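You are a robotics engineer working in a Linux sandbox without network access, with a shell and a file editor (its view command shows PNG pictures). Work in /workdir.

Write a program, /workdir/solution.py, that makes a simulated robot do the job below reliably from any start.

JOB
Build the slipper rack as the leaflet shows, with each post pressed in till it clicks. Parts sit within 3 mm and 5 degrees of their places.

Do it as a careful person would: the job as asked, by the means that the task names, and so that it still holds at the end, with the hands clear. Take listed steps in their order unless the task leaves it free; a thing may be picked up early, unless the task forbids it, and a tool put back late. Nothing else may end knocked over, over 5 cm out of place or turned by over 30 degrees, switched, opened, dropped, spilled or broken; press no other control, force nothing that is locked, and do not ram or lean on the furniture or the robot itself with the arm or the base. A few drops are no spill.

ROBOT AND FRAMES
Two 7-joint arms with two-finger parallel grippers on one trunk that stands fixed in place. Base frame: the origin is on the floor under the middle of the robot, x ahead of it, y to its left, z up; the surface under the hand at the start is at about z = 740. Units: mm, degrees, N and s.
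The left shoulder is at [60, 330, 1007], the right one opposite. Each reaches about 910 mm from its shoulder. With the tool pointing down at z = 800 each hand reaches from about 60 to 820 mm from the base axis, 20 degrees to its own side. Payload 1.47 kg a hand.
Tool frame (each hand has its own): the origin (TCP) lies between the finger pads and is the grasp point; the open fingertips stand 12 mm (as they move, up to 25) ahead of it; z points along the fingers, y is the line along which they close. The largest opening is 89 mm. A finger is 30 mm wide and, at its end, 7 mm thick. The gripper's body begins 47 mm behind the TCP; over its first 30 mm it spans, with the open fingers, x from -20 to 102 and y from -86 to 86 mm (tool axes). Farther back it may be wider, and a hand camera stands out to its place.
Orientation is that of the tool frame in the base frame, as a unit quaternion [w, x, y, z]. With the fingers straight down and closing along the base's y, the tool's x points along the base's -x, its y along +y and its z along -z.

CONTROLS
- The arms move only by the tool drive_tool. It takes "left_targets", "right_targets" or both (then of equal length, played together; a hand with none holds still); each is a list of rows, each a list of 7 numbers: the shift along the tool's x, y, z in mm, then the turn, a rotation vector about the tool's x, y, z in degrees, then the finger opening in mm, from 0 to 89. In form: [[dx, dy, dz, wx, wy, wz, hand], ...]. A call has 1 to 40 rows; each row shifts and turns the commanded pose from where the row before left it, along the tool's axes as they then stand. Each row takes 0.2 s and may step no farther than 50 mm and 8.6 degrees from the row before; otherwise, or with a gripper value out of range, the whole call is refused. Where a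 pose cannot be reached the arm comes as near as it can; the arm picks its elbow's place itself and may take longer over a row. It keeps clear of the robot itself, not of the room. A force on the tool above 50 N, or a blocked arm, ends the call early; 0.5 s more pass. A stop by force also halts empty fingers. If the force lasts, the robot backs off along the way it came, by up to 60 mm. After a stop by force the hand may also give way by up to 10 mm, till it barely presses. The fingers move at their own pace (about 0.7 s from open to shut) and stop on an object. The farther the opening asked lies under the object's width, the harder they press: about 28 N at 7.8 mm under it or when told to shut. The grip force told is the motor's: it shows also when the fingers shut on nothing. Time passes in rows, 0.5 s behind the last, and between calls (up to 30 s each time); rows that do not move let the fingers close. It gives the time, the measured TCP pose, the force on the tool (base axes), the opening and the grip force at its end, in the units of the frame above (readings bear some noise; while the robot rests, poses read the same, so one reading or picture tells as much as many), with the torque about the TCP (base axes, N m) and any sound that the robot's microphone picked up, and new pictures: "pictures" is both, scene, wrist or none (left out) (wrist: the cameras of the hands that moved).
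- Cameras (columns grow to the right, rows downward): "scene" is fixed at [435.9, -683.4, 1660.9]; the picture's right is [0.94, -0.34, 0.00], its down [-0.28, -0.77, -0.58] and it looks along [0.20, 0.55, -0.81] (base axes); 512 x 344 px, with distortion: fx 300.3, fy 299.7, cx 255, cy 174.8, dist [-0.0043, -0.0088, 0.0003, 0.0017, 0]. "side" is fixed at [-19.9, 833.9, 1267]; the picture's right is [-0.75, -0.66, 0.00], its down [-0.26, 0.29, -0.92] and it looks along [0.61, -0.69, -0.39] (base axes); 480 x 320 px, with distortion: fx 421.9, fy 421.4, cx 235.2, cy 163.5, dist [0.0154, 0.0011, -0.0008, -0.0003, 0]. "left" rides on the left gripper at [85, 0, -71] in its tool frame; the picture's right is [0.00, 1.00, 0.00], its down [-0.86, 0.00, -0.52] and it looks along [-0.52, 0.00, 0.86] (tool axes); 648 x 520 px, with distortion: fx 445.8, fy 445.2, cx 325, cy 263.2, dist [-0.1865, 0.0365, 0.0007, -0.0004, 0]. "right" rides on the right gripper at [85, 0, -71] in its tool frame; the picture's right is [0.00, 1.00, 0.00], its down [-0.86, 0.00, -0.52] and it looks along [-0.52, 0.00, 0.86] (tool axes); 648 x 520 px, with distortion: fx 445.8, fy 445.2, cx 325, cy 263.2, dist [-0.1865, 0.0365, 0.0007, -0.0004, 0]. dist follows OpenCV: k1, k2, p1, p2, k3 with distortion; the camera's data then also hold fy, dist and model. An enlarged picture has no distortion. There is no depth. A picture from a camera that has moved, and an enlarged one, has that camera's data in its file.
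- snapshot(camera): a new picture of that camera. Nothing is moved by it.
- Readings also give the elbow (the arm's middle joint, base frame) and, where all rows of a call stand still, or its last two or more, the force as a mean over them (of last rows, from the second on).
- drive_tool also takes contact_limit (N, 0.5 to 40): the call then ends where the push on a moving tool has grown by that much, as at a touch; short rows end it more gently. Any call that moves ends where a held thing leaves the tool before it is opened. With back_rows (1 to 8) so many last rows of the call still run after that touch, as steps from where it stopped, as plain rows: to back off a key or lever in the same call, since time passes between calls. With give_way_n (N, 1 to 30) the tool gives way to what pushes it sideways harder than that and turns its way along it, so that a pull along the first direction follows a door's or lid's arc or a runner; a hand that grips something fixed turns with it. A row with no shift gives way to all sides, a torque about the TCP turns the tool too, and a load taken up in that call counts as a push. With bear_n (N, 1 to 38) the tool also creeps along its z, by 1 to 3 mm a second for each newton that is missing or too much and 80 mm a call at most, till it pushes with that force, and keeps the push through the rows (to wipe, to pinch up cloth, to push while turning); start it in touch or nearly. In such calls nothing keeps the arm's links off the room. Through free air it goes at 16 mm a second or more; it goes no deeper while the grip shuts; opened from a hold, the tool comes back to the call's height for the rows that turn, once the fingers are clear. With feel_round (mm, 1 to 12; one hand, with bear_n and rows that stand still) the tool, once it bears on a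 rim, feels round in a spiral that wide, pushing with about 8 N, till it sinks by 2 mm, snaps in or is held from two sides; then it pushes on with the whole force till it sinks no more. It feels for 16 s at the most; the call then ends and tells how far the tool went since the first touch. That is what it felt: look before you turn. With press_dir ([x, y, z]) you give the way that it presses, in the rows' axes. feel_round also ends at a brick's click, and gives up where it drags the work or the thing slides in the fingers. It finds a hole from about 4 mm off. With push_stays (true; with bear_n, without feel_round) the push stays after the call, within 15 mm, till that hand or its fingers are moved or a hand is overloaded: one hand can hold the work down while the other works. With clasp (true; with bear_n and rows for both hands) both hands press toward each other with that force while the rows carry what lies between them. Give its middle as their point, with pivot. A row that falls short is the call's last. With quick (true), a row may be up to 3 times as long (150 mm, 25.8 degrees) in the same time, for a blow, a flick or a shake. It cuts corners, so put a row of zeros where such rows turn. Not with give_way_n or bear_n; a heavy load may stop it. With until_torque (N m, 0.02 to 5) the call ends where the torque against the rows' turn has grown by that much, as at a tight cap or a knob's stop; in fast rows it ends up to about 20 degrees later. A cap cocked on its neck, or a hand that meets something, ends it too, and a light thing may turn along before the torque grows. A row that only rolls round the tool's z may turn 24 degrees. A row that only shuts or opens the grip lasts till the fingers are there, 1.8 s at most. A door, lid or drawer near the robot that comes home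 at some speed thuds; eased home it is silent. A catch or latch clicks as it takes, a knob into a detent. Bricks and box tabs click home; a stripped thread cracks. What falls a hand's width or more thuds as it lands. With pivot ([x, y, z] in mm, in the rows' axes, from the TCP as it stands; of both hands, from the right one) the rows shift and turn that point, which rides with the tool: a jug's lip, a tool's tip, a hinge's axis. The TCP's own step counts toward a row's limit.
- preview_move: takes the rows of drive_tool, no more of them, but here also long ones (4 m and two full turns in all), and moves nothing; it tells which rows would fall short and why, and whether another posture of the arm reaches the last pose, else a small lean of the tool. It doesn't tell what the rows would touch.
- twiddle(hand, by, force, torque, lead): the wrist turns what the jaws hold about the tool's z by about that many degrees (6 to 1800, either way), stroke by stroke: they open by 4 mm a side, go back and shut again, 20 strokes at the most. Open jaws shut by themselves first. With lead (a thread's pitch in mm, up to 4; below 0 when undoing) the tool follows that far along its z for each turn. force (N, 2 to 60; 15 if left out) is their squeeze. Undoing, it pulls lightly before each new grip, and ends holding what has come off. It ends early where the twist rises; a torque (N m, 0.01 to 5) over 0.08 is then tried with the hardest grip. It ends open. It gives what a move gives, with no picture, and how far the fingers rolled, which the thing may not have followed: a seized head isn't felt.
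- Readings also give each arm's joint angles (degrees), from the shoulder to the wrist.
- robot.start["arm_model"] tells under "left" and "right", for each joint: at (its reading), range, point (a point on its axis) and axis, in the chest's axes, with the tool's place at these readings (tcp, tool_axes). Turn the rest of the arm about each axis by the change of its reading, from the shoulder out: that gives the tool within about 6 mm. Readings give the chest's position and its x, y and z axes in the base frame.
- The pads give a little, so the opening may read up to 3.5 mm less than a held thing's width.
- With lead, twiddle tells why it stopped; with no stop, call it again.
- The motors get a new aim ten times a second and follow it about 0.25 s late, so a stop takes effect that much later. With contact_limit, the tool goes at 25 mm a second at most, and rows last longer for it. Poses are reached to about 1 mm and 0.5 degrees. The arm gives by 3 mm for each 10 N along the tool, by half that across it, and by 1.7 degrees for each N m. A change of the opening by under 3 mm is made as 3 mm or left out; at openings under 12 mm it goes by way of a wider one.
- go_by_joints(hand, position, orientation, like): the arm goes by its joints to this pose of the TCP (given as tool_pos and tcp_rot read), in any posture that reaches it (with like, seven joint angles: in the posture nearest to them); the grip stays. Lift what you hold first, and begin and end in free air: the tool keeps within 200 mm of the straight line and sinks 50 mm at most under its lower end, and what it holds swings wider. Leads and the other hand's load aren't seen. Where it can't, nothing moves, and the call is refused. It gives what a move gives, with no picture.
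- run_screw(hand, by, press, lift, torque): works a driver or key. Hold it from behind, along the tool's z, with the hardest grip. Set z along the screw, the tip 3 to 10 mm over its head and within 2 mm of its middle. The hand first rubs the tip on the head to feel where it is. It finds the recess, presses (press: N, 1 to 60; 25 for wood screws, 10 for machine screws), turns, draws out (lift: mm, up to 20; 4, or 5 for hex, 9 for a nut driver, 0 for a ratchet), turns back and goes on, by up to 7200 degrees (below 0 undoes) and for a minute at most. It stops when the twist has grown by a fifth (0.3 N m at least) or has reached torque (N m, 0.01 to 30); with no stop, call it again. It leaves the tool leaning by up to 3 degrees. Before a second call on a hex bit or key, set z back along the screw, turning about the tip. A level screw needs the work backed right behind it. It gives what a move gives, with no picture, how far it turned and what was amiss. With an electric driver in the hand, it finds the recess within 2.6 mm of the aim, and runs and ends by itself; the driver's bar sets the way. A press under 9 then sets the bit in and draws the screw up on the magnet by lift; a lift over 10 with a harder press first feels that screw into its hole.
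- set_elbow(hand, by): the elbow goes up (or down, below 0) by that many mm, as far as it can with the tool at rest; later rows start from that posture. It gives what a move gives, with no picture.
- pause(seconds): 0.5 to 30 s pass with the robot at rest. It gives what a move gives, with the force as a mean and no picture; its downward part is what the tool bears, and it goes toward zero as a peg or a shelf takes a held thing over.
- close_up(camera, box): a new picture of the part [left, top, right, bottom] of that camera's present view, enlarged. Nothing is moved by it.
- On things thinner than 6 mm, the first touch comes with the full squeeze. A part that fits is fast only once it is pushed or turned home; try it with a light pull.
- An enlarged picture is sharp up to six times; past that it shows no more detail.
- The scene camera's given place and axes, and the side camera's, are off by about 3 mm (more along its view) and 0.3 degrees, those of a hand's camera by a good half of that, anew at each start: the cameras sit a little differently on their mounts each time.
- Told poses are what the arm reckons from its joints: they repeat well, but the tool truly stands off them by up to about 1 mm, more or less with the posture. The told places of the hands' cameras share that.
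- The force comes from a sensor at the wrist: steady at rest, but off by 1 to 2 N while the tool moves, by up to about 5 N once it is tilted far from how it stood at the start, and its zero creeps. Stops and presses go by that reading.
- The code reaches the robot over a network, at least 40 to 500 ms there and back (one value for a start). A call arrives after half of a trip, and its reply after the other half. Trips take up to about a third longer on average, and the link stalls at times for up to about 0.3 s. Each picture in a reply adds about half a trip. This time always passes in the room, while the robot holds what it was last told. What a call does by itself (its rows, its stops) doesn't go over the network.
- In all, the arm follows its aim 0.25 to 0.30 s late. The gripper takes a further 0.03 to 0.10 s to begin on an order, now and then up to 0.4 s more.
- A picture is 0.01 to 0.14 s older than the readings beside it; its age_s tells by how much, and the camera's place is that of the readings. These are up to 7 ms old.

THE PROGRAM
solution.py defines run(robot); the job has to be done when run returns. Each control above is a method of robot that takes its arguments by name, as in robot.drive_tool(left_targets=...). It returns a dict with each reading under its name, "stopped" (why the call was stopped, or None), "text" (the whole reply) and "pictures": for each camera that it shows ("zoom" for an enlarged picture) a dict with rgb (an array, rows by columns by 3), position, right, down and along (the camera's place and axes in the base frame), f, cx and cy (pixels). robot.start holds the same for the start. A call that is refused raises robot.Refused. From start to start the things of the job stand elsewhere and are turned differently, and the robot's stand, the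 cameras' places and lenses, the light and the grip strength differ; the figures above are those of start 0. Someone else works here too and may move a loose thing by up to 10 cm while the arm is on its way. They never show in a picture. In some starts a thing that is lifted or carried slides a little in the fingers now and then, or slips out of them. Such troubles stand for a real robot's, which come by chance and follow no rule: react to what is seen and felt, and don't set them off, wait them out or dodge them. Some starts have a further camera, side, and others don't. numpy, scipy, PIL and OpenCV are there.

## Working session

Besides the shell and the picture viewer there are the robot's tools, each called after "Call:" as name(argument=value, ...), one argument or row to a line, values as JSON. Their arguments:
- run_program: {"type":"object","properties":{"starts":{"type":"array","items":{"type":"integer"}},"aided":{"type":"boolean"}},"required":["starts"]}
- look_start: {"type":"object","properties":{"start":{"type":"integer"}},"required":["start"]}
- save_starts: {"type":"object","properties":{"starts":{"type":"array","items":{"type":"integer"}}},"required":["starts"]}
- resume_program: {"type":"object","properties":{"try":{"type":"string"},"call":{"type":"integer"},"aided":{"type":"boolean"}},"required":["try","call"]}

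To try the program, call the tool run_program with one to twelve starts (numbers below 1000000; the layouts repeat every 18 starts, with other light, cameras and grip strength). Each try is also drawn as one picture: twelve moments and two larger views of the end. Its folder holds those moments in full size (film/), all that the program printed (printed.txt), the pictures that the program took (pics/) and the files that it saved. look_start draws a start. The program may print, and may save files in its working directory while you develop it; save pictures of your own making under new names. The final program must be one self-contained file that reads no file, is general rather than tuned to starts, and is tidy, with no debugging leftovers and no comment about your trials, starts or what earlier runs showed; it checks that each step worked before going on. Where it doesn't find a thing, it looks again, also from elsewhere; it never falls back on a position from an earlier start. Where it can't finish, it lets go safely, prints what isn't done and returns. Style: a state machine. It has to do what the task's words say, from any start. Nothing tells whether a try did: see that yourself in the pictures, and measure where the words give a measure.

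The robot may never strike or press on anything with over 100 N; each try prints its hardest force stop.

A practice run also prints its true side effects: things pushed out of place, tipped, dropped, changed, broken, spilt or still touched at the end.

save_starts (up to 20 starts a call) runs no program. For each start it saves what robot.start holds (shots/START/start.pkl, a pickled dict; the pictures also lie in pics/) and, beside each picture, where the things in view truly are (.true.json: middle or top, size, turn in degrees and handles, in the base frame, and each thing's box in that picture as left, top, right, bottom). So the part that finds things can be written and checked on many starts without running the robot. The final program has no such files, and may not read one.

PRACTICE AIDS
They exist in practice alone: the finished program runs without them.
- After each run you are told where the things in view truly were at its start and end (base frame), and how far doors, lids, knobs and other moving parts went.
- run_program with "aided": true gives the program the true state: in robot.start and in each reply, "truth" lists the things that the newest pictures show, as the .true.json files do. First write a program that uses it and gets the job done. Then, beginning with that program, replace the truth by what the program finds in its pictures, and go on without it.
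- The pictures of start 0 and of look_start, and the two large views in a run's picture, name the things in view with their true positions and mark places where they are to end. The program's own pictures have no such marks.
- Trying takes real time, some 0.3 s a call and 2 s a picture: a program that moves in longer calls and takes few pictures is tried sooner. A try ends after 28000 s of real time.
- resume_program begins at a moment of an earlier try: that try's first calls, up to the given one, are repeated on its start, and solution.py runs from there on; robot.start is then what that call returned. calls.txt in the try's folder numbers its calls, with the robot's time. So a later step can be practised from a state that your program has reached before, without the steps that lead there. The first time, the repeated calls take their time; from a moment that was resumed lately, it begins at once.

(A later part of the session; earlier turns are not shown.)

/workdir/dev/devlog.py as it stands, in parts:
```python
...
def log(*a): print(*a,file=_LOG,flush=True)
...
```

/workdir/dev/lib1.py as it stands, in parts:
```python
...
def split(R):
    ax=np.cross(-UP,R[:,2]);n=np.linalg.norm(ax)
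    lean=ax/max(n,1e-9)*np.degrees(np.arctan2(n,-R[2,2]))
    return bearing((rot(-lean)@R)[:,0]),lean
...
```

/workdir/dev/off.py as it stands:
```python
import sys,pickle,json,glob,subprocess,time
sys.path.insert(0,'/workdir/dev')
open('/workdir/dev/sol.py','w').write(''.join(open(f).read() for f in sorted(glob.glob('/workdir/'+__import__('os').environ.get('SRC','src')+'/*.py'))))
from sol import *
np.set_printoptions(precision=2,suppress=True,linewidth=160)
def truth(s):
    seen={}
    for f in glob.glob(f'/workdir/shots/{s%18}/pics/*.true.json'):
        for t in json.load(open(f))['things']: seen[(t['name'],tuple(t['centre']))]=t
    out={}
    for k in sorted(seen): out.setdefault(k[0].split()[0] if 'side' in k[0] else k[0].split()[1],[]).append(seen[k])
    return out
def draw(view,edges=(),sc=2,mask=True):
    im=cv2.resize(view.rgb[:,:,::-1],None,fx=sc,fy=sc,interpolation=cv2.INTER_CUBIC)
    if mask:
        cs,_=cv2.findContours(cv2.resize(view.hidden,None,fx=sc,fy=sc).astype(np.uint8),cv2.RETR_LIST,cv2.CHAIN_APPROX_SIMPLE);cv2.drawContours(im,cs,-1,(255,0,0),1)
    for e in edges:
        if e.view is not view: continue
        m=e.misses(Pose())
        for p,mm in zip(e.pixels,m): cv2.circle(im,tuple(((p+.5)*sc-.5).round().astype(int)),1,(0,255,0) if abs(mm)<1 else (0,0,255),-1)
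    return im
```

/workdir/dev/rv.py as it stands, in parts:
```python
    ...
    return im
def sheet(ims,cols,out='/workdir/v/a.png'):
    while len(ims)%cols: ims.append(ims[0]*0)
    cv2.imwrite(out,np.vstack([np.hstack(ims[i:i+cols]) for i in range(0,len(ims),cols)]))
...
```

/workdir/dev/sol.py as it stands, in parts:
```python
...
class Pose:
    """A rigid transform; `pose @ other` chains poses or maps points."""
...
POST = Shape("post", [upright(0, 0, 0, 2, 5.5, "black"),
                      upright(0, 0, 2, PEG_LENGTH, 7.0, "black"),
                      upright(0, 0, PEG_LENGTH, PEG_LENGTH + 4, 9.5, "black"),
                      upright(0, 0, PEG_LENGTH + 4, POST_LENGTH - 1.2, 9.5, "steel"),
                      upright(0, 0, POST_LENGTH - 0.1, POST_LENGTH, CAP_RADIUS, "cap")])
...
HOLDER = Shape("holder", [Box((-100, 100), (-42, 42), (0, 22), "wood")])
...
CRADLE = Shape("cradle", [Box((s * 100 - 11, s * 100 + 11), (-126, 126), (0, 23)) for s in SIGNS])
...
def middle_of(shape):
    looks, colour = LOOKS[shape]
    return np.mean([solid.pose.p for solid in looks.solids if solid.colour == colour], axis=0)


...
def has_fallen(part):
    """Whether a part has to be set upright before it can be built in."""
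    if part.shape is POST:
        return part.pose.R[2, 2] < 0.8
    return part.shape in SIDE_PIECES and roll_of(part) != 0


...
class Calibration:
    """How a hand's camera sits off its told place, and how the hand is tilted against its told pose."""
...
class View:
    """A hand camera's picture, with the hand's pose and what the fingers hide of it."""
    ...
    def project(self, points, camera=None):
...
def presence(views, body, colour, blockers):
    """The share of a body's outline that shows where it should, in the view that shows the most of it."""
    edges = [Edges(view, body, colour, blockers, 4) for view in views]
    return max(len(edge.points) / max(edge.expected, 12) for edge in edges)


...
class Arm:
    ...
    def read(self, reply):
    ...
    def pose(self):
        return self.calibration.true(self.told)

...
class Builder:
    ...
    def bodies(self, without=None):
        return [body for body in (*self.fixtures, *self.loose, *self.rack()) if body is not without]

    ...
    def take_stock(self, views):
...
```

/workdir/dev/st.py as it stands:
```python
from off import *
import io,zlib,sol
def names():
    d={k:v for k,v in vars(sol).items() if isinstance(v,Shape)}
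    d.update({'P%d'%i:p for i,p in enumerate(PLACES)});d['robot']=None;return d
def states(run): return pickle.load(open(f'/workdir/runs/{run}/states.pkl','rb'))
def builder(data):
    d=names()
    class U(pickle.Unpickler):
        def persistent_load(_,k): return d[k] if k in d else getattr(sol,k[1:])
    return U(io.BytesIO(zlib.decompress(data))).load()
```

Call:
run_program(
  starts=[200,201,202,203,204,205,206,207,208,209,210,211],
)

```text
start 200: the program ran to its end; ended at 1726 s after 677 calls; force stops 0; side effects: none; picture: runs/049_start200/film.png
truly, at the start (base frame, mm): rack base middle [635.0, 129.0, 753.0], turned -107.0 degrees; teal side piece middle [606.0, 621.0, 761.0], turned 67.0 degrees; teal side piece middle [507.0, 434.0, 761.0], turned -12.0 degrees; shelf rod middle [575.0, -96.0, 762.0], turned 90.0 degrees; shelf rod middle [575.0, -134.0, 762.0], turned 90.0 degrees; shelf rod middle [575.0, -176.0, 762.0], turned 90.0 degrees; pink side piece middle [418.0, 476.0, 754.0], turned 15.0 degrees; pink side piece middle [613.0, 425.0, 754.0], turned 167.0 degrees; shelf rod middle [575.0, -216.0, 762.0], turned 90.0 degrees; shelf rod middle [575.0, -254.0, 762.0], turned 90.0 degrees; shelf rod middle [575.0, -294.0, 762.0], turned 90.0 degrees; rack post middle [670.0, 520.0, 799.0], turned -90.0 degrees; rack post middle [670.0, 470.0, 799.0], turned -90.0 degrees; rack post middle [670.0, 420.0, 799.0], turned -90.0 degrees; rack post middle [670.0, 370.0, 799.0], turned -90.0 degrees; rack post middle [720.0, 520.0, 799.0], turned -90.0 degrees
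truly, at the end (base frame, mm): rack base middle [467.0, 146.0, 753.0], turned -90.0 degrees; teal side piece middle [468.0, 296.0, 862.0], turned -90.0 degrees; teal side piece middle [466.0, -4.0, 862.0], turned 90.0 degrees; shelf rod middle [509.0, 146.0, 865.0], turned 180.0 degrees; shelf rod middle [467.0, 146.0, 865.0], turned 180.0 degrees; shelf rod middle [425.0, 147.0, 865.0], turned 180.0 degrees; pink side piece middle [466.0, -4.0, 972.0], turned 90.0 degrees; pink side piece middle [468.0, 296.0, 972.0], turned -90.0 degrees; shelf rod middle [510.0, 146.0, 982.0], turned 180.0 degrees; shelf rod middle [467.0, 146.0, 982.0], turned 179.0 degrees; shelf rod middle [425.0, 147.0, 982.0], turned 179.0 degrees; rack post middle [542.0, -4.0, 805.0], turned -170.0 degrees; rack post middle [543.0, 296.0, 805.0], turned 59.0 degrees; rack post middle [393.0, 297.0, 805.0], turned -150.0 degrees; rack post middle [541.0, -4.0, 922.0], turned -131.0 degrees; rack post middle [392.0, -3.0, 805.0], turned 169.0 degrees
Trouble: the post slipped out of the fingers.
Trouble: the fingers did not get hold of the post.
Trouble: the post is not where it was.
Trouble: the post slipped out of the fingers.
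Trouble: the pink slipped out of the fingers.
The rack is built.

start 201: the program ran to its end; ended at 1491 s after 654 calls; force stops 0; side effects: none; picture: runs/049_start201/film.png
truly, at the start (base frame, mm): rack base middle [603.0, 104.0, 753.0], turned -163.0 degrees; teal side piece middle [618.0, 294.0, 761.0], turned 85.0 degrees; teal side piece middle [527.0, 491.0, 761.0], turned -170.0 degrees; shelf rod middle [625.0, -96.0, 762.0], turned 90.0 degrees; shelf rod middle [625.0, -134.0, 762.0], turned 90.0 degrees; shelf rod middle [625.0, -176.0, 762.0], turned 90.0 degrees; pink side piece middle [592.0, 464.0, 754.0], turned 4.0 degrees; pink side piece middle [655.0, 521.0, 754.0], turned 173.0 degrees; shelf rod middle [625.0, -216.0, 762.0], turned 90.0 degrees; shelf rod middle [625.0, -254.0, 762.0], turned 90.0 degrees; shelf rod middle [625.0, -294.0, 762.0], turned 90.0 degrees; rack post middle [720.0, 520.0, 799.0], turned -90.0 degrees; rack post middle [720.0, 470.0, 799.0], turned -90.0 degrees; rack post middle [720.0, 420.0, 799.0], turned -90.0 degrees; rack post middle [720.0, 370.0, 799.0], turned -90.0 degrees; rack post middle [770.0, 520.0, 799.0], turned -90.0 degrees
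truly, at the end (base frame, mm): rack base middle [516.0, 153.0, 753.0], turned 90.0 degrees; teal side piece middle [515.0, 303.0, 862.0], turned -90.0 degrees; teal side piece middle [516.0, 3.0, 862.0], turned 90.0 degrees; shelf rod middle [557.0, 154.0, 865.0], turned -180.0 degrees; shelf rod middle [515.0, 153.0, 865.0], turned -180.0 degrees; shelf rod middle [473.0, 153.0, 865.0], turned -180.0 degrees; pink side piece middle [515.0, 3.0, 972.0], turned 90.0 degrees; pink side piece middle [514.0, 304.0, 972.0], turned -90.0 degrees; shelf rod middle [557.0, 155.0, 982.0], turned -180.0 degrees; shelf rod middle [515.0, 153.0, 982.0], turned -180.0 degrees; shelf rod middle [472.0, 153.0, 982.0], turned -180.0 degrees; rack post middle [441.0, 3.0, 805.0], turned -149.0 degrees; rack post middle [591.0, 3.0, 805.0], turned -168.0 degrees; rack post middle [440.0, 303.0, 805.0], turned -109.0 degrees; rack post middle [590.0, 303.0, 805.0], turned -138.0 degrees; rack post middle [440.0, 303.0, 922.0], turned -110.0 degrees
Trouble: the teal is not where it was.
Trouble: the post slipped out of the fingers.
Trouble: the post does not go in.
Trouble: something is under the post.
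Trouble: something is under the post.
The rack is built.

start 202: the program ran to its end; ended at 1694 s after 704 calls; force stops 0; side effects: none; picture: runs/049_start202/film.png
truly, at the start (base frame, mm): rack base middle [574.0, 60.0, 753.0], turned -28.0 degrees; teal side piece middle [426.0, 357.0, 761.0], turned -4.0 degrees; teal side piece middle [523.0, 342.0, 761.0], turned -18.0 degrees; shelf rod middle [575.0, -196.0, 762.0], turned 90.0 degrees; shelf rod middle [575.0, -234.0, 762.0], turned 90.0 degrees; shelf rod middle [575.0, -276.0, 762.0], turned 90.0 degrees; pink side piece middle [727.0, 542.0, 754.0], turned -108.0 degrees; pink side piece middle [609.0, 362.0, 754.0], turned -9.0 degrees; shelf rod middle [575.0, -316.0, 762.0], turned 90.0 degrees; shelf rod middle [575.0, -354.0, 762.0], turned 90.0 degrees; shelf rod middle [575.0, -394.0, 762.0], turned 90.0 degrees; rack post middle [670.0, 420.0, 799.0], turned -90.0 degrees; rack post middle [670.0, 370.0, 799.0], turned -90.0 degrees; rack post middle [670.0, 320.0, 799.0], turned -90.0 degrees; rack post middle [670.0, 270.0, 799.0], turned -90.0 degrees; rack post middle [720.0, 420.0, 799.0], turned -90.0 degrees
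truly, at the end (base frame, mm): rack base middle [466.0, 44.0, 753.0], turned -89.0 degrees; teal side piece middle [464.0, 194.0, 862.0], turned -89.0 degrees; teal side piece middle [468.0, -106.0, 862.0], turned 91.0 degrees; shelf rod middle [508.0, 45.0, 865.0], turned -179.0 degrees; shelf rod middle [466.0, 44.0, 865.0], turned -179.0 degrees; shelf rod middle [424.0, 43.0, 865.0], turned -179.0 degrees; pink side piece middle [464.0, 195.0, 972.0], turned -89.0 degrees; pink side piece middle [468.0, -105.0, 972.0], turned 91.0 degrees; shelf rod middle [508.0, 46.0, 982.0], turned -179.0 degrees; shelf rod middle [466.0, 44.0, 982.0], turned -179.0 degrees; shelf rod middle [424.0, 44.0, 982.0], turned -179.0 degrees; rack post middle [388.0, 193.0, 805.0], turned -129.0 degrees; rack post middle [393.0, -107.0, 805.0], turned -144.0 degrees; rack post middle [543.0, -104.0, 805.0], turned -79.0 degrees; rack post middle [538.0, 195.0, 805.0], turned -109.0 degrees; rack post middle [389.0, 193.0, 922.0], turned -127.0 degrees
Trouble: the post slipped out of the fingers.
Trouble: the post slipped out of the fingers.
Trouble: the post is not where it was.
Trouble: the post slipped out of the fingers.
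Trouble: the pink slipped out of the fingers.
Trouble: the pink slipped out of the fingers.
The rack is built.

start 203: the program ran to its end; ended at 1215 s after 468 calls; force stops 0; side effects: slipper middle post on the floor; picture: runs/049_start203/film.png
truly, at the start (base frame, mm): rack base middle [656.0, 1.0, 753.0], turned -95.0 degrees; teal side piece middle [465.0, 366.0, 761.0], turned 5.0 degrees; teal side piece middle [529.0, 484.0, 761.0], turned 1.0 degrees; shelf rod middle [625.0, -196.0, 762.0], turned 90.0 degrees; shelf rod middle [625.0, -234.0, 762.0], turned 90.0 degrees; shelf rod middle [625.0, -276.0, 762.0], turned 90.0 degrees; pink side piece middle [740.0, 499.0, 754.0], turned 102.0 degrees; pink side piece middle [637.0, 203.0, 754.0], turned -89.0 degrees; shelf rod middle [625.0, -316.0, 762.0], turned 90.0 degrees; shelf rod middle [625.0, -354.0, 762.0], turned 90.0 degrees; shelf rod middle [625.0, -394.0, 762.0], turned 90.0 degrees; rack post middle [720.0, 420.0, 799.0], turned -90.0 degrees; rack post middle [720.0, 370.0, 799.0], turned -90.0 degrees; rack post middle [720.0, 320.0, 799.0], turned -90.0 degrees; rack post middle [720.0, 270.0, 799.0], turned -90.0 degrees; rack post middle [770.0, 420.0, 799.0], turned -90.0 degrees
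truly, at the end (base frame, mm): rack base middle [514.0, 57.0, 753.0], turned -90.0 degrees; teal side piece middle [465.0, 366.0, 761.0], turned 5.0 degrees; teal side piece middle [529.0, 484.0, 761.0], turned 1.0 degrees; shelf rod middle [625.0, -196.0, 762.0], turned 90.0 degrees; shelf rod middle [625.0, -234.0, 762.0], turned 90.0 degrees; shelf rod middle [625.0, -276.0, 762.0], turned 90.0 degrees; pink side piece middle [740.0, 499.0, 754.0], turned 102.0 degrees; pink side piece middle [601.0, 501.0, 754.0], turned 18.0 degrees; shelf rod middle [625.0, -316.0, 762.0], turned 90.0 degrees; shelf rod middle [625.0, -354.0, 762.0], turned 90.0 degrees; shelf rod middle [625.0, -394.0, 762.0], turned 90.0 degrees; rack post middle [333.0, -295.0, 10.0], turned -44.0 degrees; rack post middle [720.0, 370.0, 799.0], turned -90.0 degrees; rack post middle [720.0, 320.0, 799.0], turned -90.0 degrees; rack post middle [589.0, -94.0, 805.0], turned -96.0 degrees; rack post middle [770.0, 420.0, 799.0], turned -90.0 degrees
Trouble: the post slipped out of the fingers.
Trouble: the post slipped out of the fingers.
Trouble: the post is not where it was.
Trouble: the post is not where it was.
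Trouble: it is not clear how the post lies.
Trouble: the post is not where it was.
Trouble: the post is not where it was.
Trouble: it is not clear how the post lies.
Trouble: the post is not where it was.
Trouble: the post is not where it was.
Trouble: it is not clear how the post lies.
Trouble: the post is not where it was.
Trouble: the post is not where it was.
Trouble: it is not clear how the post lies.
Trouble: the post is not where it was.
Trouble: the post is not where it was.
Trouble: it is not clear how the post lies.
Not done: 7 x post not in place, 6 x rod not in place, 2 x teal not in place, 2 x pink not in place.

start 204: the program ran to its end; ended at 2136 s after 882 calls; force stops 0; side effects: none; picture: runs/049_start204/film.png
truly, at the start (base frame, mm): rack base middle [580.0, -3.0, 753.0], turned -90.0 degrees; teal side piece middle [405.0, 317.0, 761.0], turned 179.0 degrees; teal side piece middle [458.0, 382.0, 761.0], turned 6.0 degrees; shelf rod middle [575.0, -246.0, 762.0], turned 90.0 degrees; shelf rod middle [575.0, -284.0, 762.0], turned 90.0 degrees; shelf rod middle [575.0, -326.0, 762.0], turned 90.0 degrees; pink side piece middle [576.0, 357.0, 754.0], turned 154.0 degrees; pink side piece middle [432.0, 70.0, 754.0], turned -172.0 degrees; shelf rod middle [575.0, -366.0, 762.0], turned 90.0 degrees; shelf rod middle [575.0, -404.0, 762.0], turned 90.0 degrees; shelf rod middle [575.0, -444.0, 762.0], turned 90.0 degrees; rack post middle [670.0, 370.0, 799.0], turned -90.0 degrees; rack post middle [670.0, 320.0, 799.0], turned -90.0 degrees; rack post middle [670.0, 270.0, 799.0], turned -90.0 degrees; rack post middle [670.0, 220.0, 799.0], turned -90.0 degrees; rack post middle [720.0, 370.0, 799.0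], turned -90.0 degrees
truly, at the end (base frame, mm): rack base middle [468.0, 7.0, 753.0], turned -90.0 degrees; teal side piece middle [469.0, -143.0, 862.0], turned 90.0 degrees; teal side piece middle [467.0, 157.0, 862.0], turned -90.0 degrees; shelf rod middle [510.0, 8.0, 865.0], turned -180.0 degrees; shelf rod middle [468.0, 7.0, 865.0], turned -180.0 degrees; shelf rod middle [426.0, 6.0, 865.0], turned -180.0 degrees; pink side piece middle [469.0, -143.0, 972.0], turned 90.0 degrees; pink side piece middle [467.0, 157.0, 972.0], turned -90.0 degrees; shelf rod middle [509.0, 7.0, 982.0], turned -180.0 degrees; shelf rod middle [467.0, 6.0, 982.0], turned -180.0 degrees; shelf rod middle [426.0, 7.0, 982.0], turned -180.0 degrees; rack post middle [543.0, 158.0, 805.0], turned -107.0 degrees; rack post middle [394.0, -143.0, 805.0], turned 170.0 degrees; rack post middle [544.0, -143.0, 922.0], turned -130.0 degrees; rack post middle [544.0, -142.0, 805.0], turned -81.0 degrees; rack post middle [392.0, 157.0, 922.0], turned -110.0 degrees
Trouble: the post slipped out of the fingers.
Trouble: the post is not where it was.
Trouble: it is not clear how the post lies.
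Trouble: it is not clear how the post lies.
Trouble: the post is not where it was.
Trouble: it is not clear how the post lies.
Trouble: it is not clear how the post lies.
Trouble: it is not clear how the post lies.
Trouble: the post is not where it was.
Trouble: it is not clear how the post lies.
Trouble: it is not clear how the post lies.
Trouble: the post slipped out of the fingers.
Trouble: the teal slipped out of the fingers.
The rack is built.

start 205: the program ran to its end; ended at 5187 s after 1942 calls; force stops 0; side effects: none; picture: runs/049_start205/film.png
truly, at the start (base frame, mm): rack base middle [581.0, 98.0, 753.0], turned -109.0 degrees; teal side piece middle [478.0, 446.0, 761.0], turned 7.0 degrees; teal side piece middle [663.0, 474.0, 761.0], turned -175.0 degrees; shelf rod middle [625.0, -146.0, 762.0], turned 90.0 degrees; shelf rod middle [625.0, -184.0, 762.0], turned 90.0 degrees; shelf rod middle [625.0, -226.0, 762.0], turned 90.0 degrees; pink side piece middle [569.0, 397.0, 754.0], turned -2.0 degrees; pink side piece middle [866.0, 420.0, 754.0], turned 0.0 degrees; shelf rod middle [625.0, -266.0, 762.0], turned 90.0 degrees; shelf rod middle [625.0, -304.0, 762.0], turned 90.0 degrees; shelf rod middle [625.0, -344.0, 762.0], turned 90.0 degrees; rack post middle [720.0, 470.0, 799.0], turned -90.0 degrees; rack post middle [720.0, 420.0, 799.0], turned -90.0 degrees; rack post middle [720.0, 370.0, 799.0], turned -90.0 degrees; rack post middle [720.0, 320.0, 799.0], turned -90.0 degrees; rack post middle [770.0, 470.0, 799.0], turned -90.0 degrees
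truly, at the end (base frame, mm): rack base middle [525.0, 81.0, 753.0], turned -90.0 degrees; teal side piece middle [523.0, -69.0, 862.0], turned 90.0 degrees; teal side piece middle [526.0, 232.0, 862.0], turned -90.0 degrees; shelf rod middle [482.0, 81.0, 865.0], turned 180.0 degrees; shelf rod middle [524.0, 81.0, 865.0], turned 179.0 degrees; shelf rod middle [566.0, 80.0, 865.0], turned 180.0 degrees; pink side piece middle [569.0, 397.0, 754.0], turned -2.0 degrees; pink side piece middle [866.0, 420.0, 754.0], turned 0.0 degrees; shelf rod middle [625.0, -266.0, 762.0], turned 90.0 degrees; shelf rod middle [625.0, -304.0, 762.0], turned 90.0 degrees; shelf rod middle [625.0, -344.0, 762.0], turned 90.0 degrees; rack post middle [552.0, -35.0, 764.0], turned -160.0 degrees; rack post middle [599.0, -69.0, 805.0], turned -171.0 degrees; rack post middle [601.0, 231.0, 805.0], turned -172.0 degrees; rack post middle [598.0, -69.0, 922.0], turned -130.0 degrees; rack post middle [449.0, -68.0, 805.0], turned 170.0 degrees
Trouble: the post slipped out of the fingers.
Trouble: it is not clear how the post lies.
Trouble: it is not clear how the post lies.
Trouble: the post slipped out of the fingers.
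Trouble: the post is not where it was.
Trouble: the post is not where it was.
Trouble: the post slipped out of the fingers.
Trouble: the teal is not where it was.
Trouble: it is not clear how the post lies.
Trouble: it is not clear how the post lies.
Trouble: it is not clear how the post lies.
Trouble: a post is not to be seen.
Trouble: the post is not where it was.
Trouble: the post is not where it was.
Trouble: the post is not where it was.
Trouble: the post is not where it was.
Trouble: it is not clear how the post lies.
Trouble: the post is not where it was.
Trouble: no post can be taken to its place.
Trouble: it is not clear how the post lies.
Trouble: the post is not where it was.
Trouble: it is not clear how the post lies.
Trouble: the post is not where it was.
Trouble: the post is not where it was.
Trouble: the post is not where it was.
Trouble: it is not clear how the post lies.
Trouble: the post is not where it was.
Trouble: the post is not where it was.
Trouble: the post is not where it was.
Trouble: it is not clear how the post lies.
Trouble: it is not clear how the post lies.
Trouble: it is not clear how the post lies.
Trouble: it is not clear how the post lies.
Trouble: the post is not where it was.
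Trouble: it is not clear how the post lies.
Trouble: the post is not where it was.
Trouble: it is not clear how the post lies.
Trouble: the post is not where it was.
Trouble: the post is not where it was.
Trouble: the post is not where it was.
Trouble: the post is not where it was.
Trouble: it is not clear how the post lies.
Trouble: it is not clear how the post lies.
Trouble: the post is not where it was.
Trouble: the post is not where it was.
Trouble: it is not clear how the post lies.
Trouble: the post is not where it was.
Trouble: no post can be taken to its place.
Trouble: it is not clear how the post lies.
Trouble: the post is not where it was.
Trouble: the post is not where it was.
Trouble: the base is not to be seen.
Not done: 1 x post not in place, 3 x rod not in place, 2 x pink not in place.

start 206: the program ran to its end; ended at 1557 s after 643 calls; force stops 0; side effects: none; picture: runs/049_start206/film.png
truly, at the start (base frame, mm): rack base middle [629.0, 39.0, 753.0], turned -113.0 degrees; teal side piece middle [413.0, 223.0, 761.0], turned 11.0 degrees; teal side piece middle [479.0, 346.0, 761.0], turned -2.0 degrees; shelf rod middle [575.0, -196.0, 762.0], turned 90.0 degrees; shelf rod middle [575.0, -234.0, 762.0], turned 90.0 degrees; shelf rod middle [575.0, -276.0, 762.0], turned 90.0 degrees; pink side piece middle [568.0, 359.0, 754.0], turned -4.0 degrees; pink side piece middle [850.0, 367.0, 754.0], turned 166.0 degrees; shelf rod middle [575.0, -316.0, 762.0], turned 90.0 degrees; shelf rod middle [575.0, -354.0, 762.0], turned 90.0 degrees; shelf rod middle [575.0, -394.0, 762.0], turned 90.0 degrees; rack post middle [670.0, 420.0, 799.0], turned -90.0 degrees; rack post middle [670.0, 370.0, 799.0], turned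 -90.0 degrees; rack post middle [670.0, 320.0, 799.0], turned -90.0 degrees; rack post middle [670.0, 270.0, 799.0], turned -90.0 degrees; rack post middle [720.0, 420.0, 799.0], turned -90.0 degrees
truly, at the end (base frame, mm): rack base middle [565.0, 60.0, 753.0], turned -114.0 degrees; teal side piece middle [504.0, -78.0, 862.0], turned 66.0 degrees; teal side piece middle [626.0, 197.0, 862.0], turned -114.0 degrees; shelf rod middle [603.0, 42.0, 865.0], turned 156.0 degrees; shelf rod middle [565.0, 60.0, 865.0], turned 156.0 degrees; shelf rod middle [527.0, 77.0, 865.0], turned 156.0 degrees; pink side piece middle [504.0, -77.0, 972.0], turned 66.0 degrees; pink side piece middle [626.0, 197.0, 972.0], turned -114.0 degrees; shelf rod middle [603.0, 42.0, 982.0], turned 156.0 degrees; shelf rod middle [565.0, 60.0, 982.0], turned 156.0 degrees; shelf rod middle [527.0, 77.0, 982.0], turned 156.0 degrees; rack post middle [694.0, 166.0, 922.0], turned -114.0 degrees; rack post middle [557.0, 227.0, 805.0], turned -155.0 degrees; rack post middle [694.0, 166.0, 805.0], turned -55.0 degrees; rack post middle [572.0, -108.0, 805.0], turned -67.0 degrees; rack post middle [557.0, 228.0, 922.0], turned -114.0 degrees
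Trouble: the post slipped out of the fingers.
Trouble: the post is not where it was.
Trouble: the post slipped out of the fingers.
The rack is built.

start 207: the program ran to its end; ended at 1501 s after 664 calls; force stops 0; side effects: none; picture: runs/049_start207/film.png
truly, at the start (base frame, mm): rack base middle [657.0, -76.0, 753.0], turned -72.0 degrees; teal side piece middle [520.0, 193.0, 761.0], turned -122.0 degrees; teal side piece middle [661.0, 412.0, 761.0], turned 87.0 degrees; shelf rod middle [625.0, -296.0, 762.0], turned 90.0 degrees; shelf rod middle [625.0, -334.0, 762.0], turned 90.0 degrees; shelf rod middle [625.0, -376.0, 762.0], turned 90.0 degrees; pink side piece middle [463.0, 20.0, 754.0], turned 163.0 degrees; pink side piece middle [644.0, 243.0, 754.0], turned 4.0 degrees; shelf rod middle [625.0, -416.0, 762.0], turned 90.0 degrees; shelf rod middle [625.0, -454.0, 762.0], turned 90.0 degrees; shelf rod middle [625.0, -494.0, 762.0], turned 90.0 degrees; rack post middle [720.0, 320.0, 799.0], turned -90.0 degrees; rack post middle [720.0, 270.0, 799.0], turned -90.0 degrees; rack post middle [720.0, 220.0, 799.0], turned -90.0 degrees; rack post middle [720.0, 170.0, 799.0], turned -90.0 degrees; rack post middle [770.0, 320.0, 799.0], turned -90.0 degrees
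truly, at the end (base frame, mm): rack base middle [515.0, 69.0, 753.0], turned -90.0 degrees; teal side piece middle [516.0, -81.0, 862.0], turned 90.0 degrees; teal side piece middle [514.0, 218.0, 862.0], turned -90.0 degrees; shelf rod middle [557.0, 68.0, 865.0], turned -180.0 degrees; shelf rod middle [515.0, 69.0, 865.0], turned -180.0 degrees; shelf rod middle [473.0, 68.0, 865.0], turned -180.0 degrees; pink side piece middle [514.0, 219.0, 972.0], turned -89.0 degrees; pink side piece middle [516.0, -82.0, 972.0], turned 90.0 degrees; shelf rod middle [557.0, 68.0, 982.0], turned 0.0 degrees; shelf rod middle [515.0, 69.0, 982.0], turned -180.0 degrees; shelf rod middle [473.0, 67.0, 982.0], turned -180.0 degrees; rack post middle [591.0, -81.0, 805.0], turned -170.0 degrees; rack post middle [439.0, 218.0, 805.0], turned -70.0 degrees; rack post middle [441.0, -82.0, 922.0], turned -119.0 degrees; rack post middle [441.0, -82.0, 805.0], turned -90.0 degrees; rack post middle [589.0, 219.0, 805.0], turned -66.0 degrees
Trouble: the post slipped out of the fingers.
Trouble: the pink slipped out of the fingers.
Trouble: the rod slipped out of the fingers.
The rack is built.

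start 208: the program ran to its end; ended at 4052 s after 1534 calls; force stops 0; side effects: none; picture: runs/049_start208/film.png
truly, at the start (base frame, mm): rack base middle [665.0, 82.0, 753.0], turned 111.0 degrees; teal side piece middle [441.0, 381.0, 761.0], turned 1.0 degrees; teal side piece middle [547.0, 534.0, 761.0], turned 168.0 degrees; shelf rod middle [625.0, -146.0, 762.0], turned 90.0 degrees; shelf rod middle [625.0, -184.0, 762.0], turned 90.0 degrees; shelf rod middle [625.0, -226.0, 762.0], turned 90.0 degrees; pink side piece middle [867.0, 545.0, 754.0], turned -93.0 degrees; pink side piece middle [634.0, 499.0, 754.0], turned -163.0 degrees; shelf rod middle [625.0, -266.0, 762.0], turned 90.0 degrees; shelf rod middle [625.0, -304.0, 762.0], turned 90.0 degrees; shelf rod middle [625.0, -344.0, 762.0], turned 90.0 degrees; rack post middle [720.0, 470.0, 799.0], turned -90.0 degrees; rack post middle [720.0, 420.0, 799.0], turned -90.0 degrees; rack post middle [720.0, 370.0, 799.0], turned -90.0 degrees; rack post middle [720.0, 320.0, 799.0], turned -90.0 degrees; rack post middle [770.0, 470.0, 799.0], turned -90.0 degrees
truly, at the end (base frame, mm): rack base middle [516.0, 100.0, 753.0], turned 90.0 degrees; teal side piece middle [516.0, -51.0, 862.0], turned 90.0 degrees; teal side piece middle [516.0, 250.0, 862.0], turned -90.0 degrees; shelf rod middle [558.0, 100.0, 865.0], turned 180.0 degrees; shelf rod middle [516.0, 99.0, 865.0], turned 180.0 degrees; shelf rod middle [474.0, 99.0, 865.0], turned 180.0 degrees; pink side piece middle [867.0, 545.0, 754.0], turned -93.0 degrees; pink side piece middle [634.0, 499.0, 754.0], turned -163.0 degrees; shelf rod middle [625.0, -266.0, 762.0], turned 90.0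 degrees; shelf rod middle [625.0, -304.0, 762.0], turned 90.0 degrees; shelf rod middle [625.0, -344.0, 762.0], turned 90.0 degrees; rack post middle [591.0, -51.0, 805.0], turned -90.0 degrees; rack post middle [441.0, -50.0, 805.0], turned -174.0 degrees; rack post middle [720.0, 370.0, 799.0], turned -90.0 degrees; rack post middle [533.0, 19.0, 750.0], turned 180.0 degrees; rack post middle [591.0, 249.0, 805.0], turned -20.0 degrees
Trouble: the post slipped out of the fingers.
Trouble: the post is not where it was.
Trouble: the post slipped out of the fingers.
Trouble: the post slipped out of the fingers.
Trouble: the post slipped out of the fingers.
Trouble: the post is not where it was.
Trouble: the post is not where it was.
Trouble: it is not clear how the post lies.
Trouble: it is not clear how the post lies.
Trouble: the post is not where it was.
Trouble: it is not clear how the post lies.
Trouble: it is not clear how the post lies.
Trouble: the post is not where it was.
Trouble: the post is not where it was.
Trouble: it is not clear how the post lies.
Trouble: the post is not where it was.
Trouble: it is not clear how the post lies.
Trouble: the post is not where it was.
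Trouble: the post is not where it was.
Trouble: it is not clear how the post lies.
Trouble: the post is not where it was.
Trouble: the post is not where it was.
Trouble: it is not clear how the post lies.
Trouble: it is not clear how the post lies.
Trouble: the post is not where it was.
Trouble: it is not clear how the post lies.
Trouble: it is not clear how the post lies.
Trouble: the post is not where it was.
Trouble: it is not clear how the post lies.
Trouble: the post is not where it was.
Trouble: the post is not where it was.
Trouble: it is not clear how the post lies.
Trouble: it is not clear how the post lies.
Not done: 4 x post not in place, 3 x rod not in place, 2 x pink not in place.

start 209: the program ran to its end; ended at 1610 s after 626 calls; force stops 0; side effects: none; picture: runs/049_start209/film.png
truly, at the start (base frame, mm): rack base middle [553.0, 60.0, 753.0], turned -88.0 degrees; teal side piece middle [429.0, 342.0, 761.0], turned -7.0 degrees; teal side piece middle [485.0, 345.0, 761.0], turned 0.0 degrees; shelf rod middle [575.0, -196.0, 762.0], turned 90.0 degrees; shelf rod middle [575.0, -234.0, 762.0], turned 90.0 degrees; shelf rod middle [575.0, -276.0, 762.0], turned 90.0 degrees; pink side piece middle [538.0, 349.0, 754.0], turned -2.0 degrees; pink side piece middle [603.0, 343.0, 754.0], turned -1.0 degrees; shelf rod middle [575.0, -316.0, 762.0], turned 90.0 degrees; shelf rod middle [575.0, -354.0, 762.0], turned 90.0 degrees; shelf rod middle [575.0, -394.0, 762.0], turned 90.0 degrees; rack post middle [670.0, 420.0, 799.0], turned -90.0 degrees; rack post middle [670.0, 370.0, 799.0], turned -90.0 degrees; rack post middle [670.0, 320.0, 799.0], turned -90.0 degrees; rack post middle [670.0, 270.0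, 799.0], turned -90.0 degrees; rack post middle [720.0, 420.0, 799.0], turned -90.0 degrees
truly, at the end (base frame, mm): rack base middle [468.0, 31.0, 753.0], turned -90.0 degrees; teal side piece middle [469.0, -119.0, 862.0], turned 90.0 degrees; teal side piece middle [468.0, 181.0, 862.0], turned -90.0 degrees; shelf rod middle [510.0, 31.0, 865.0], turned 180.0 degrees; shelf rod middle [468.0, 31.0, 865.0], turned -180.0 degrees; shelf rod middle [426.0, 31.0, 865.0], turned 180.0 degrees; pink side piece middle [468.0, -119.0, 972.0], turned 90.0 degrees; pink side piece middle [468.0, 181.0, 972.0], turned -90.0 degrees; shelf rod middle [510.0, 30.0, 982.0], turned -180.0 degrees; shelf rod middle [468.0, 31.0, 982.0], turned -180.0 degrees; shelf rod middle [426.0, 30.0, 982.0], turned 180.0 degrees; rack post middle [393.0, 181.0, 805.0], turned -130.0 degrees; rack post middle [393.0, -119.0, 805.0], turned 169.0 degrees; rack post middle [543.0, -119.0, 805.0], turned -91.0 degrees; rack post middle [543.0, 181.0, 805.0], turned -111.0 degrees; rack post middle [393.0, 180.0, 922.0], turned -130.0 degrees
Trouble: the post slipped out of the fingers.
Trouble: the post is not where it was.
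Trouble: the fingers did not get hold of the post.
Trouble: the pink slipped out of the fingers.
The rack is built.

start 210: the program ran to its end; ended at 1625 s after 668 calls; force stops 0; side effects: none; picture: runs/049_start210/film.png
truly, at the start (base frame, mm): rack base middle [637.0, 158.0, 753.0], turned 81.0 degrees; teal side piece middle [432.0, 196.0, 761.0], turned -42.0 degrees; teal side piece middle [607.0, 542.0, 761.0], turned -7.0 degrees; shelf rod middle [575.0, -96.0, 762.0], turned 90.0 degrees; shelf rod middle [575.0, -134.0, 762.0], turned 90.0 degrees; shelf rod middle [575.0, -176.0, 762.0], turned 90.0 degrees; pink side piece middle [476.0, 535.0, 754.0], turned -93.0 degrees; pink side piece middle [846.0, 421.0, 754.0], turned 26.0 degrees; shelf rod middle [575.0, -216.0, 762.0], turned 90.0 degrees; shelf rod middle [575.0, -254.0, 762.0], turned 90.0 degrees; shelf rod middle [575.0, -294.0, 762.0], turned 90.0 degrees; rack post middle [670.0, 520.0, 799.0], turned -90.0 degrees; rack post middle [670.0, 470.0, 799.0], turned -90.0 degrees; rack post middle [670.0, 420.0, 799.0], turned -90.0 degrees; rack post middle [670.0, 370.0, 799.0], turned -90.0 degrees; rack post middle [720.0, 520.0, 799.0], turned -90.0 degrees
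truly, at the end (base frame, mm): rack base middle [467.0, 150.0, 753.0], turned 90.0 degrees; teal side piece middle [467.0, 300.0, 862.0], turned -90.0 degrees; teal side piece middle [469.0, 0.0, 862.0], turned 90.0 degrees; shelf rod middle [510.0, 150.0, 865.0], turned -180.0 degrees; shelf rod middle [468.0, 149.0, 865.0], turned -180.0 degrees; shelf rod middle [425.0, 149.0, 865.0], turned -180.0 degrees; pink side piece middle [469.0, 0.0, 972.0], turned 91.0 degrees; pink side piece middle [466.0, 300.0, 972.0], turned -89.0 degrees; shelf rod middle [510.0, 149.0, 982.0], turned -180.0 degrees; shelf rod middle [468.0, 151.0, 982.0], turned -180.0 degrees; shelf rod middle [425.0, 148.0, 982.0], turned -180.0 degrees; rack post middle [543.0, 0.0, 805.0], turned -169.0 degrees; rack post middle [393.0, -1.0, 805.0], turned -169.0 degrees; rack post middle [542.0, 300.0, 922.0], turned -110.0 degrees; rack post middle [544.0, 0.0, 922.0], turned -169.0 degrees; rack post middle [541.0, 300.0, 805.0], turned -141.0 degrees
Trouble: the post slipped out of the fingers.
Trouble: the teal slipped out of the fingers.
Trouble: the fingers did not get hold of the teal.
The rack is built.

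start 211: the program ran to its end; ended at 1290 s after 568 calls; force stops 1, the hardest at 50 N; side effects: none; picture: runs/049_start211/film.png
truly, at the start (base frame, mm): rack base middle [582.0, 11.0, 753.0], turned -85.0 degrees; teal side piece middle [436.0, 159.0, 761.0], turned 8.0 degrees; teal side piece middle [746.0, 523.0, 761.0], turned 105.0 degrees; shelf rod middle [575.0, -196.0, 762.0], turned 90.0 degrees; shelf rod middle [575.0, -234.0, 762.0], turned 90.0 degrees; shelf rod middle [575.0, -276.0, 762.0], turned 90.0 degrees; pink side piece middle [463.0, 394.0, 754.0], turned 152.0 degrees; pink side piece middle [566.0, 309.0, 754.0], turned -12.0 degrees; shelf rod middle [575.0, -316.0, 762.0], turned 90.0 degrees; shelf rod middle [575.0, -354.0, 762.0], turned 90.0 degrees; shelf rod middle [575.0, -394.0, 762.0], turned 90.0 degrees; rack post middle [670.0, 420.0, 799.0], turned -90.0 degrees; rack post middle [670.0, 370.0, 799.0], turned -90.0 degrees; rack post middle [670.0, 320.0, 799.0], turned -90.0 degrees; rack post middle [670.0, 270.0, 799.0], turned -90.0 degrees; rack post middle [720.0, 420.0, 799.0], turned -90.0 degrees
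truly, at the end (base frame, mm): rack base middle [483.0, 41.0, 753.0], turned -95.0 degrees; teal side piece middle [469.0, -108.0, 862.0], turned 85.0 degrees; teal side piece middle [496.0, 191.0, 862.0], turned -95.0 degrees; shelf rod middle [524.0, 37.0, 865.0], turned 175.0 degrees; shelf rod middle [483.0, 40.0, 865.0], turned 175.0 degrees; shelf rod middle [441.0, 44.0, 865.0], turned 175.0 degrees; pink side piece middle [497.0, 191.0, 972.0], turned -95.0 degrees; pink side piece middle [468.0, -108.0, 972.0], turned 85.0 degrees; shelf rod middle [525.0, 37.0, 982.0], turned 175.0 degrees; shelf rod middle [482.0, 41.0, 982.0], turned 175.0 degrees; shelf rod middle [441.0, 45.0, 982.0], turned 174.0 degrees; rack post middle [394.0, -101.0, 805.0], turned 164.0 degrees; rack post middle [422.0, 197.0, 805.0], turned -155.0 degrees; rack post middle [571.0, 184.0, 922.0], turned -115.0 degrees; rack post middle [543.0, -115.0, 922.0], turned -95.0 degrees; rack post middle [544.0, -115.0, 805.0], turned -175.0 degrees
Trouble: the post slipped out of the fingers.
The rack is built.
```

```bash
cd /workdir; cat > dev/ev2.py <<'EOF'
import sys,re
for run in sys.argv[1:]:
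    out=[];L=open(f'/workdir/runs/{run}/log.txt').read().split('\n')
    for i,l in enumerate(L):
        if 'DROP' in l:
            m=re.search(r'\[\s*(-?[\d.]+)\s+(-?[\d.]+)\s+(-?[\d.]+)',L[i+1]);out.append('\n  DROP %s %s @%s'%(l.split()[1],l.split()[3],','.join(str(round(float(x))) for x in m.groups())))
        elif l.startswith('> recover'): out.append('!'+''.join(w[0] for w in l.split()[6:]) if 'slipped' not in l else 'slip#'+l.split()[5])
        elif l.startswith('   stray'): out.append(re.sub(r'\s+',' ',re.sub(r'\.\d*','',l.split('roll')[0].replace('   stray ','').replace('mid','').replace('axis',''))).replace(' [','['))
        elif re.match(r'> (turn_over|drag|give_up|put_back|set_down)',l) and out: out.append(l.split()[1])
        elif re.search(r'fit v\[\d+, \d+\] post cap',l): out.append('stand:'+l.split('share')[1].split()[0])
    print(run[4:],*out)
EOF
python dev/ev2.py $(ls runs | grep ^049) | cut -c1-520
```

```text
start200 
  DROP post align @540,330,880 slip#125 post[665 5 750][ 9 1 -0 ]  set_down post[513 594 750][ 7 -7 0]  !tfdnghotp stand:0.29 !tpinwiw post[526 541 750][ 5 -8 0]  set_down post[514 594 749][ 7 -7 0]  turn_over 
  DROP post turn_over @516,592,1042 slip#220 post[506 598 749][ 7 -6 0]  turn_over 
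  DROP pink align @491,101,1047 slip#513 pink[665 249 753][9 1 0 ]  turn_over put_back set_down pink[569 609 754][ 4 -8 0 ] 
start201 !ttinwiw teal[529 307 756][10 -0 0 ]  set_down set_down 
  DROP post insert @592,304,870 
  DROP post grasp @769,370,882 slip#336 
  DROP post insert @590,4,993 !tpdngi put_back set_down !siutp put_back set_down !siutp put_back set_down post[575 730 750][-8 5 0]  turn_over
start202 
  DROP post align @518,-129,881 slip#75 stand:0.98 
  DROP post align @541,161,906 slip#124 stand:0.08 !tpinwiw post[717 42 751][-4 -9 0]  turn_over 
  DROP post align @700,242,1023 slip#366 post[795 271 758 ][ 9 0 -1]  set_down post[540 510 749][ 3 -9 0]  turn_over slip#535 pink[713 548 754][9 1 0 ]  turn_over slip#559 pink[699 554 753 ][-9 2 0 ]  turn_over put_back set_down pink[580 512 754][-3 9 0 ] 
start203 
  DROP post insert @589,-92,870 
  DROP post grasp @720,420,883 slip#123 
  DROP post align @426,-86,991 slip#151 stand:0.08 !tpinwiw !tpinwiw !iinchtpl !tpinwiw !tpinwiw !iinchtpl !tpinwiw !tpinwiw !iinchtpl !tpinwiw !tpinwiw !iinchtpl !tpinwiw !tpinwiw !iinchtpl give_up
start204 
  DROP post align @504,78,992 slip#121 stand:0.00 !tpinwiw !iinchtpl !iinchtpl stand:0.00 !tpinwiw !iinchtpl !iinchtpl post[ 809 -102 731][-1 -9 0]  !iinchtpl stand:0.00 !tpinwiw !iinchtpl !iinchtpl post[812 -96 751][-1 -9 -0]  set_down post[613 -67 750][ 0 10 0]  turn_over 
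  DROP post grasp @722,221,882 slip#450 
  DROP teal align @468,112,904 slip#522 teal[465 64 773][10 0 -0]  set_down teal[620 507 765][-5 8 0 ]  turn_over put_back set_down teal[620 510 756][-5 8 0 ] 
start205 
  DROP post align @590,-32,993 slip#80 !iinchtpl !iinchtpl post[552 -45 763][ 3 -9 2]  post[553 -44 762][ 3 -9 1]  post[552 -43 762][ 3 -9 1]  
  DROP post align @695,348,962 slip#229 post[739 379 769][-5 8 0 ]  !tpinwiw !tpinwiw post[552 -43 761][ 3 -9 1]  post[733 389 770 ][-5 8 0]  
  DROP post align @687,344,962 slip#311 post[734 390 770][-5 8 0]  set_down post[572 591 751][-4 8 0]  turn_over post[552 -43 760][ 3 -9 1]  post[745 319 769][ 4 -9 0]  post[552 -42 762][ 3 -9 1]  post[550 -43 767][ 2 -9 3]  !ttinwiw teal[655 557 757][-0 10 0 ]  !iinchtpl post[745 319 770][ 4 -9 0]  !iinchtpl !iinchtpl !apintbs post[745 319 769][ 4 -9 0]  !tpinwiw post[745 319 769][ 4 -9 0]  !tpinwiw !tpinwiw post[745 319 769][ 4 -9 0]  !tpinwiw !iinchtpl !tpinwiw post[745 319 769][ 4 -9 0]  post[744 319 770 ][ 4 -
start206 
  DROP post align @555,-103,906 slip#79 stand:0.00 !tpinwiw post[ 656 -147 744][-3 -9 -0]  set_down post[691 20 750][5 8 0]  turn_over 
  DROP post align @597,133,908 slip#186 post[693 123 760][ 8 -5 -2]  set_down post[591 541 750][ 3 -9 0]  turn_over set_down
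start207 
  DROP post insert @590,219,871 set_down 
  DROP post grasp @720,220,882 slip#363 stand:0.98 slip#504 pink[708 480 754][-8 5 0 ]  
  DROP rod align @590,-252,1066 slip#562 rod[ 642 -331 754][ 7 7 -0]  set_down rod[ 624 -416 761][10 -0 -0 ] 
start208 slip#76 stand:0.00 !tpinwiw post[727 229 749][ 9 -1 0]  set_down post[671 601 750 ][ 6 -7 0]  turn_over 
  DROP post align @494,25,909 slip#177 post[530 11 747][ -0 -10 0]  slip#209 post[788 204 749][-1 -9 0]  turn_over post[530 10 749][ -0 -10 0]  
  DROP post align @616,303,962 slip#277 stand:0.14 !tpinwiw stand:0.12 !tpinwiw post[532 9 758][-0 10 -0]  post[510 432 749][-9 -3 0]  turn_over post[534 10 749][ 0 -10 0]  
  DROP post insert @439,251,871 post[530 9 752][ -0 -10 -0]  post[534 9 748][ 0 -10 0]  post[534 9 748][ 0 -10 0]  post[534 9 751][ 0 -10 0]  set_down post[531 10 750][ -0 -10 0]  post[534 10 751 ][ 0 -10 0]  set_down post[530 9 755][ -0 -10 -0]  post[534 10 751][ 0 -10 0]  set_down post[534 9 751][ 0 -10 0]  post[534 10 750][ 0 -10 0]  set_down post[531 10 752][ -0 -10 0]  post[534 10 753 ][ 0 -10 0]  set_down post[530 9 754][ -0 -10 -0]  post[535 10 751][ 0 -10 0]  set_down post[530 9 754][ -0 -10 -0]  post[534 1
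start209 
  DROP post align @660,250,1023 slip#313 stand:0.16 !tpinwiw post[601 237 750 ][-7 -7 0]  set_down post[588 539 751 ][ 3 -9 0]  !tfdnghotp post[661 557 750][ 3 -9 0]  turn_over 
  DROP pink align @519,228,1048 slip#482 pink[583 343 754][-2 -9 0 ]  pink[624 217 754][ 3 -9 0 ] 
start210 
  DROP post align @538,338,880 slip#141 stand:0.98 
  DROP teal align @480,386,930 slip#238 teal[439 335 757][10 0 0]  !tfdnghott teal[441 324 754][10 -0 0 ]  drag teal[486 402 752][-10 0 0 ]  turn_over put_back set_down teal[570 622 756][-5 8 0 ]  
  DROP post insert @544,-1,986 set_down
start211 
  DROP post insert @426,209,997 slip#401 stand:1.00
```

```bash
cd /workdir/dev && cat rv.py && cat > sv.py <<'EOF'
# offline access to a dev run's surveys
from st import *
def mkview(d):
    c=Calibration();c.mount=Pose(d['cal'][0],d['cal'][1]);c.tilt=d['cal'][2]
    return View(d['pic'],c,d['opening'],d['usual'])
def load(run): return states(run),pickle.load(open(f'/workdir/runs/{run}/views.pkl','rb'))
def surveys(run):
    S,V=load(run);idx=[i for i,d in enumerate(V) if d['state']=='survey'];ss=[s for s in S if s[1]=='survey']
    if len(idx)!=5*len(ss): print('mismatch',run,len(idx),len(ss))
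    for k,s in enumerate(ss):
        if 5*k+4<len(idx): yield s[0],s[2],idx[5*k],[V[i] for i in idx[5*k:5*k+5]]
EOF
cat > t28.py <<'EOF'
from sv import *
tiles=[]
for run,call in [('049_start200',None),('049_start202',124),('049_start204',121),('049_start206',79),('049_start208',76),('049_start208',277),('049_start209',313),('049_start203',151)]:
    for c,data,i,ds in surveys(run):
        if call and not call<=c<=call+3 or not call and not 150<c<190: continue
        b=builder(data);V=[mkview(d) for d in ds];b.take_stock(V)
        for x in b.strays:
            top=x.pose@(0,0,112) if not has_fallen(x) else x.pose@middle_of(POST)
            known=[k for k in b.bodies(x) if k.shape not in(HOLDER,CRADLE)]
            pr=[presence([v],x,'cap',known) for v in V];v=V[int(np.argmax(pr))];px=v.project(top).astype(int)
            print(run,c,x.pose.p,has_fallen(x),np.round(pr,2))
            im=cv2.copyMakeBorder(v.rgb[:,:,::-1].copy(),60,60,60,60,0)[px[1]:px[1]+120,px[0]:px[0]+120];im=cv2.resize(im,(300,300),interpolation=cv2.INTER_CUBIC);cv2.circle(im,(150,150),32,(0,255,0),1);cv2.putText(im,run[-3:],(3,14),0,.5,(0,255,255),1);tiles.append(im)
        break
while len(tiles)%4: tiles.append(tiles[0]*0)
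cv2.imwrite('/workdir/v/a.png',np.vstack([np.hstack(tiles[i:i+4]) for i in range(0,len(tiles),4)]))
EOF
python t28.py
```

```text
from off import *
SH={s.name:s for s in(BASE,POST,ROD,TEAL,PINK,HOLDER,CRADLE)}
def load(run):
    out=[];usual={}
    for d in pickle.load(open(f'/workdir/runs/{run}/views.pkl','rb')):
        if d.get('usual') is not None: usual[d['side']]=d['usual']
        c=Calibration();c.mount=Pose(d['cal'][0],d['cal'][1]);c.tilt=d['cal'][2]
        v=View(d['pic'],c,d['opening'],usual.get(d['side']));usual.setdefault(d['side'],d.get('usual') if d.get('usual') is not None else v.table_colour);v.state=d['state'];v.side=d['side'];v.truth=d.get('truth');v.cal=c
        v.bodies=[Body(SH[n],Pose(p,R)) for n,p,R,_,_ in d['bodies']]
        v.rack=[b for b,x in zip(v.bodies,d['bodies']) if x[3]];v.part=next((b for b,x in zip(v.bodies,d['bodies']) if x[4]),None)
        v.held=d['held'] and Body(SH[d['held'][0]],v.tool@Pose(*d['held'][1:]));out.append(v)
    return out
def overlay(v,sc=1):
    im=draw(v,(),sc,False).copy();bs=[b for b in v.bodies if not(v.held and b is v.part)]+([v.held] if v.held else [])
    for b in bs:
        for c in b.shape.colours-{None}:
            for p in v.outline(b,c,bs)[1]: im[tuple(((p[::-1]+.5)*sc-.5).round().astype(int))]=(0,255,255) if b is v.held or b is v.part else (255,0,0)
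    return im
def sheet(ims,cols,out='/workdir/v/a.png'):
    while len(ims)%cols: ims.append(ims[0]*0)
    cv2.imwrite(out,np.vstack([np.hstack(ims[i:i+cols]) for i in range(0,len(ims),cols)]))
if __name__=='__main__':
    # rv.py cols scale run:idx ...
    ims=[];cache={}
    for a in sys.argv[3:]:
        r,ix=a.split(':')
        if r not in cache: cache[r]=load(r)
        for i in ix.split(','):
            v=cache[r][int(i)];im=overlay(v,float(sys.argv[2]));cv2.putText(im,f'{r} {i} {v.state}',(3,14),0,.5,(0,255,255),1);ims.append(im)
    sheet(ims,int(sys.argv[1]))
049_start200 164 [510. 502. 740.] False [0.   0.   0.84 0.58 0.  ]
049_start202 125 [692.  48. 740.] False [0.   0.95 0.   0.   0.  ]
049_start204 122 [750. -50. 740.] False [0.   0.   0.89 0.   0.  ]
049_start206 80 [ 798. -100.  740.] False [0.12 1.   0.17 0.   0.  ]Traceback (most recent call last):
  File "/workdir/dev/t28.py", line 12, in <module>
    im=cv2.copyMakeBorder(v.rgb[:,:,::-1].copy(),60,60,60,60,0)[px[1]:px[1]+120,px[0]:px[0]+120];im=cv2.resize(im,(300,300),interpolation=cv2.INTER_CUBIC);cv2.circle(im,(150,150),32,(0,255,0),1);cv2.putText(im,run[-3:],(3,14),0,.5,(0,255,255),1);tiles.append(im)
                                                                                                    ~~~~~~~~~~^^^^^^^^^^^^^^^^^^^^^^^^^^^^^^^^^^^^^^^^^^^^
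cv2.error: OpenCV(4.12.0) /io/opencv/modules/imgproc/src/resize.cpp:4208: error: (-215:Assertion failed) !ssize.empty() in function 'resize'
```

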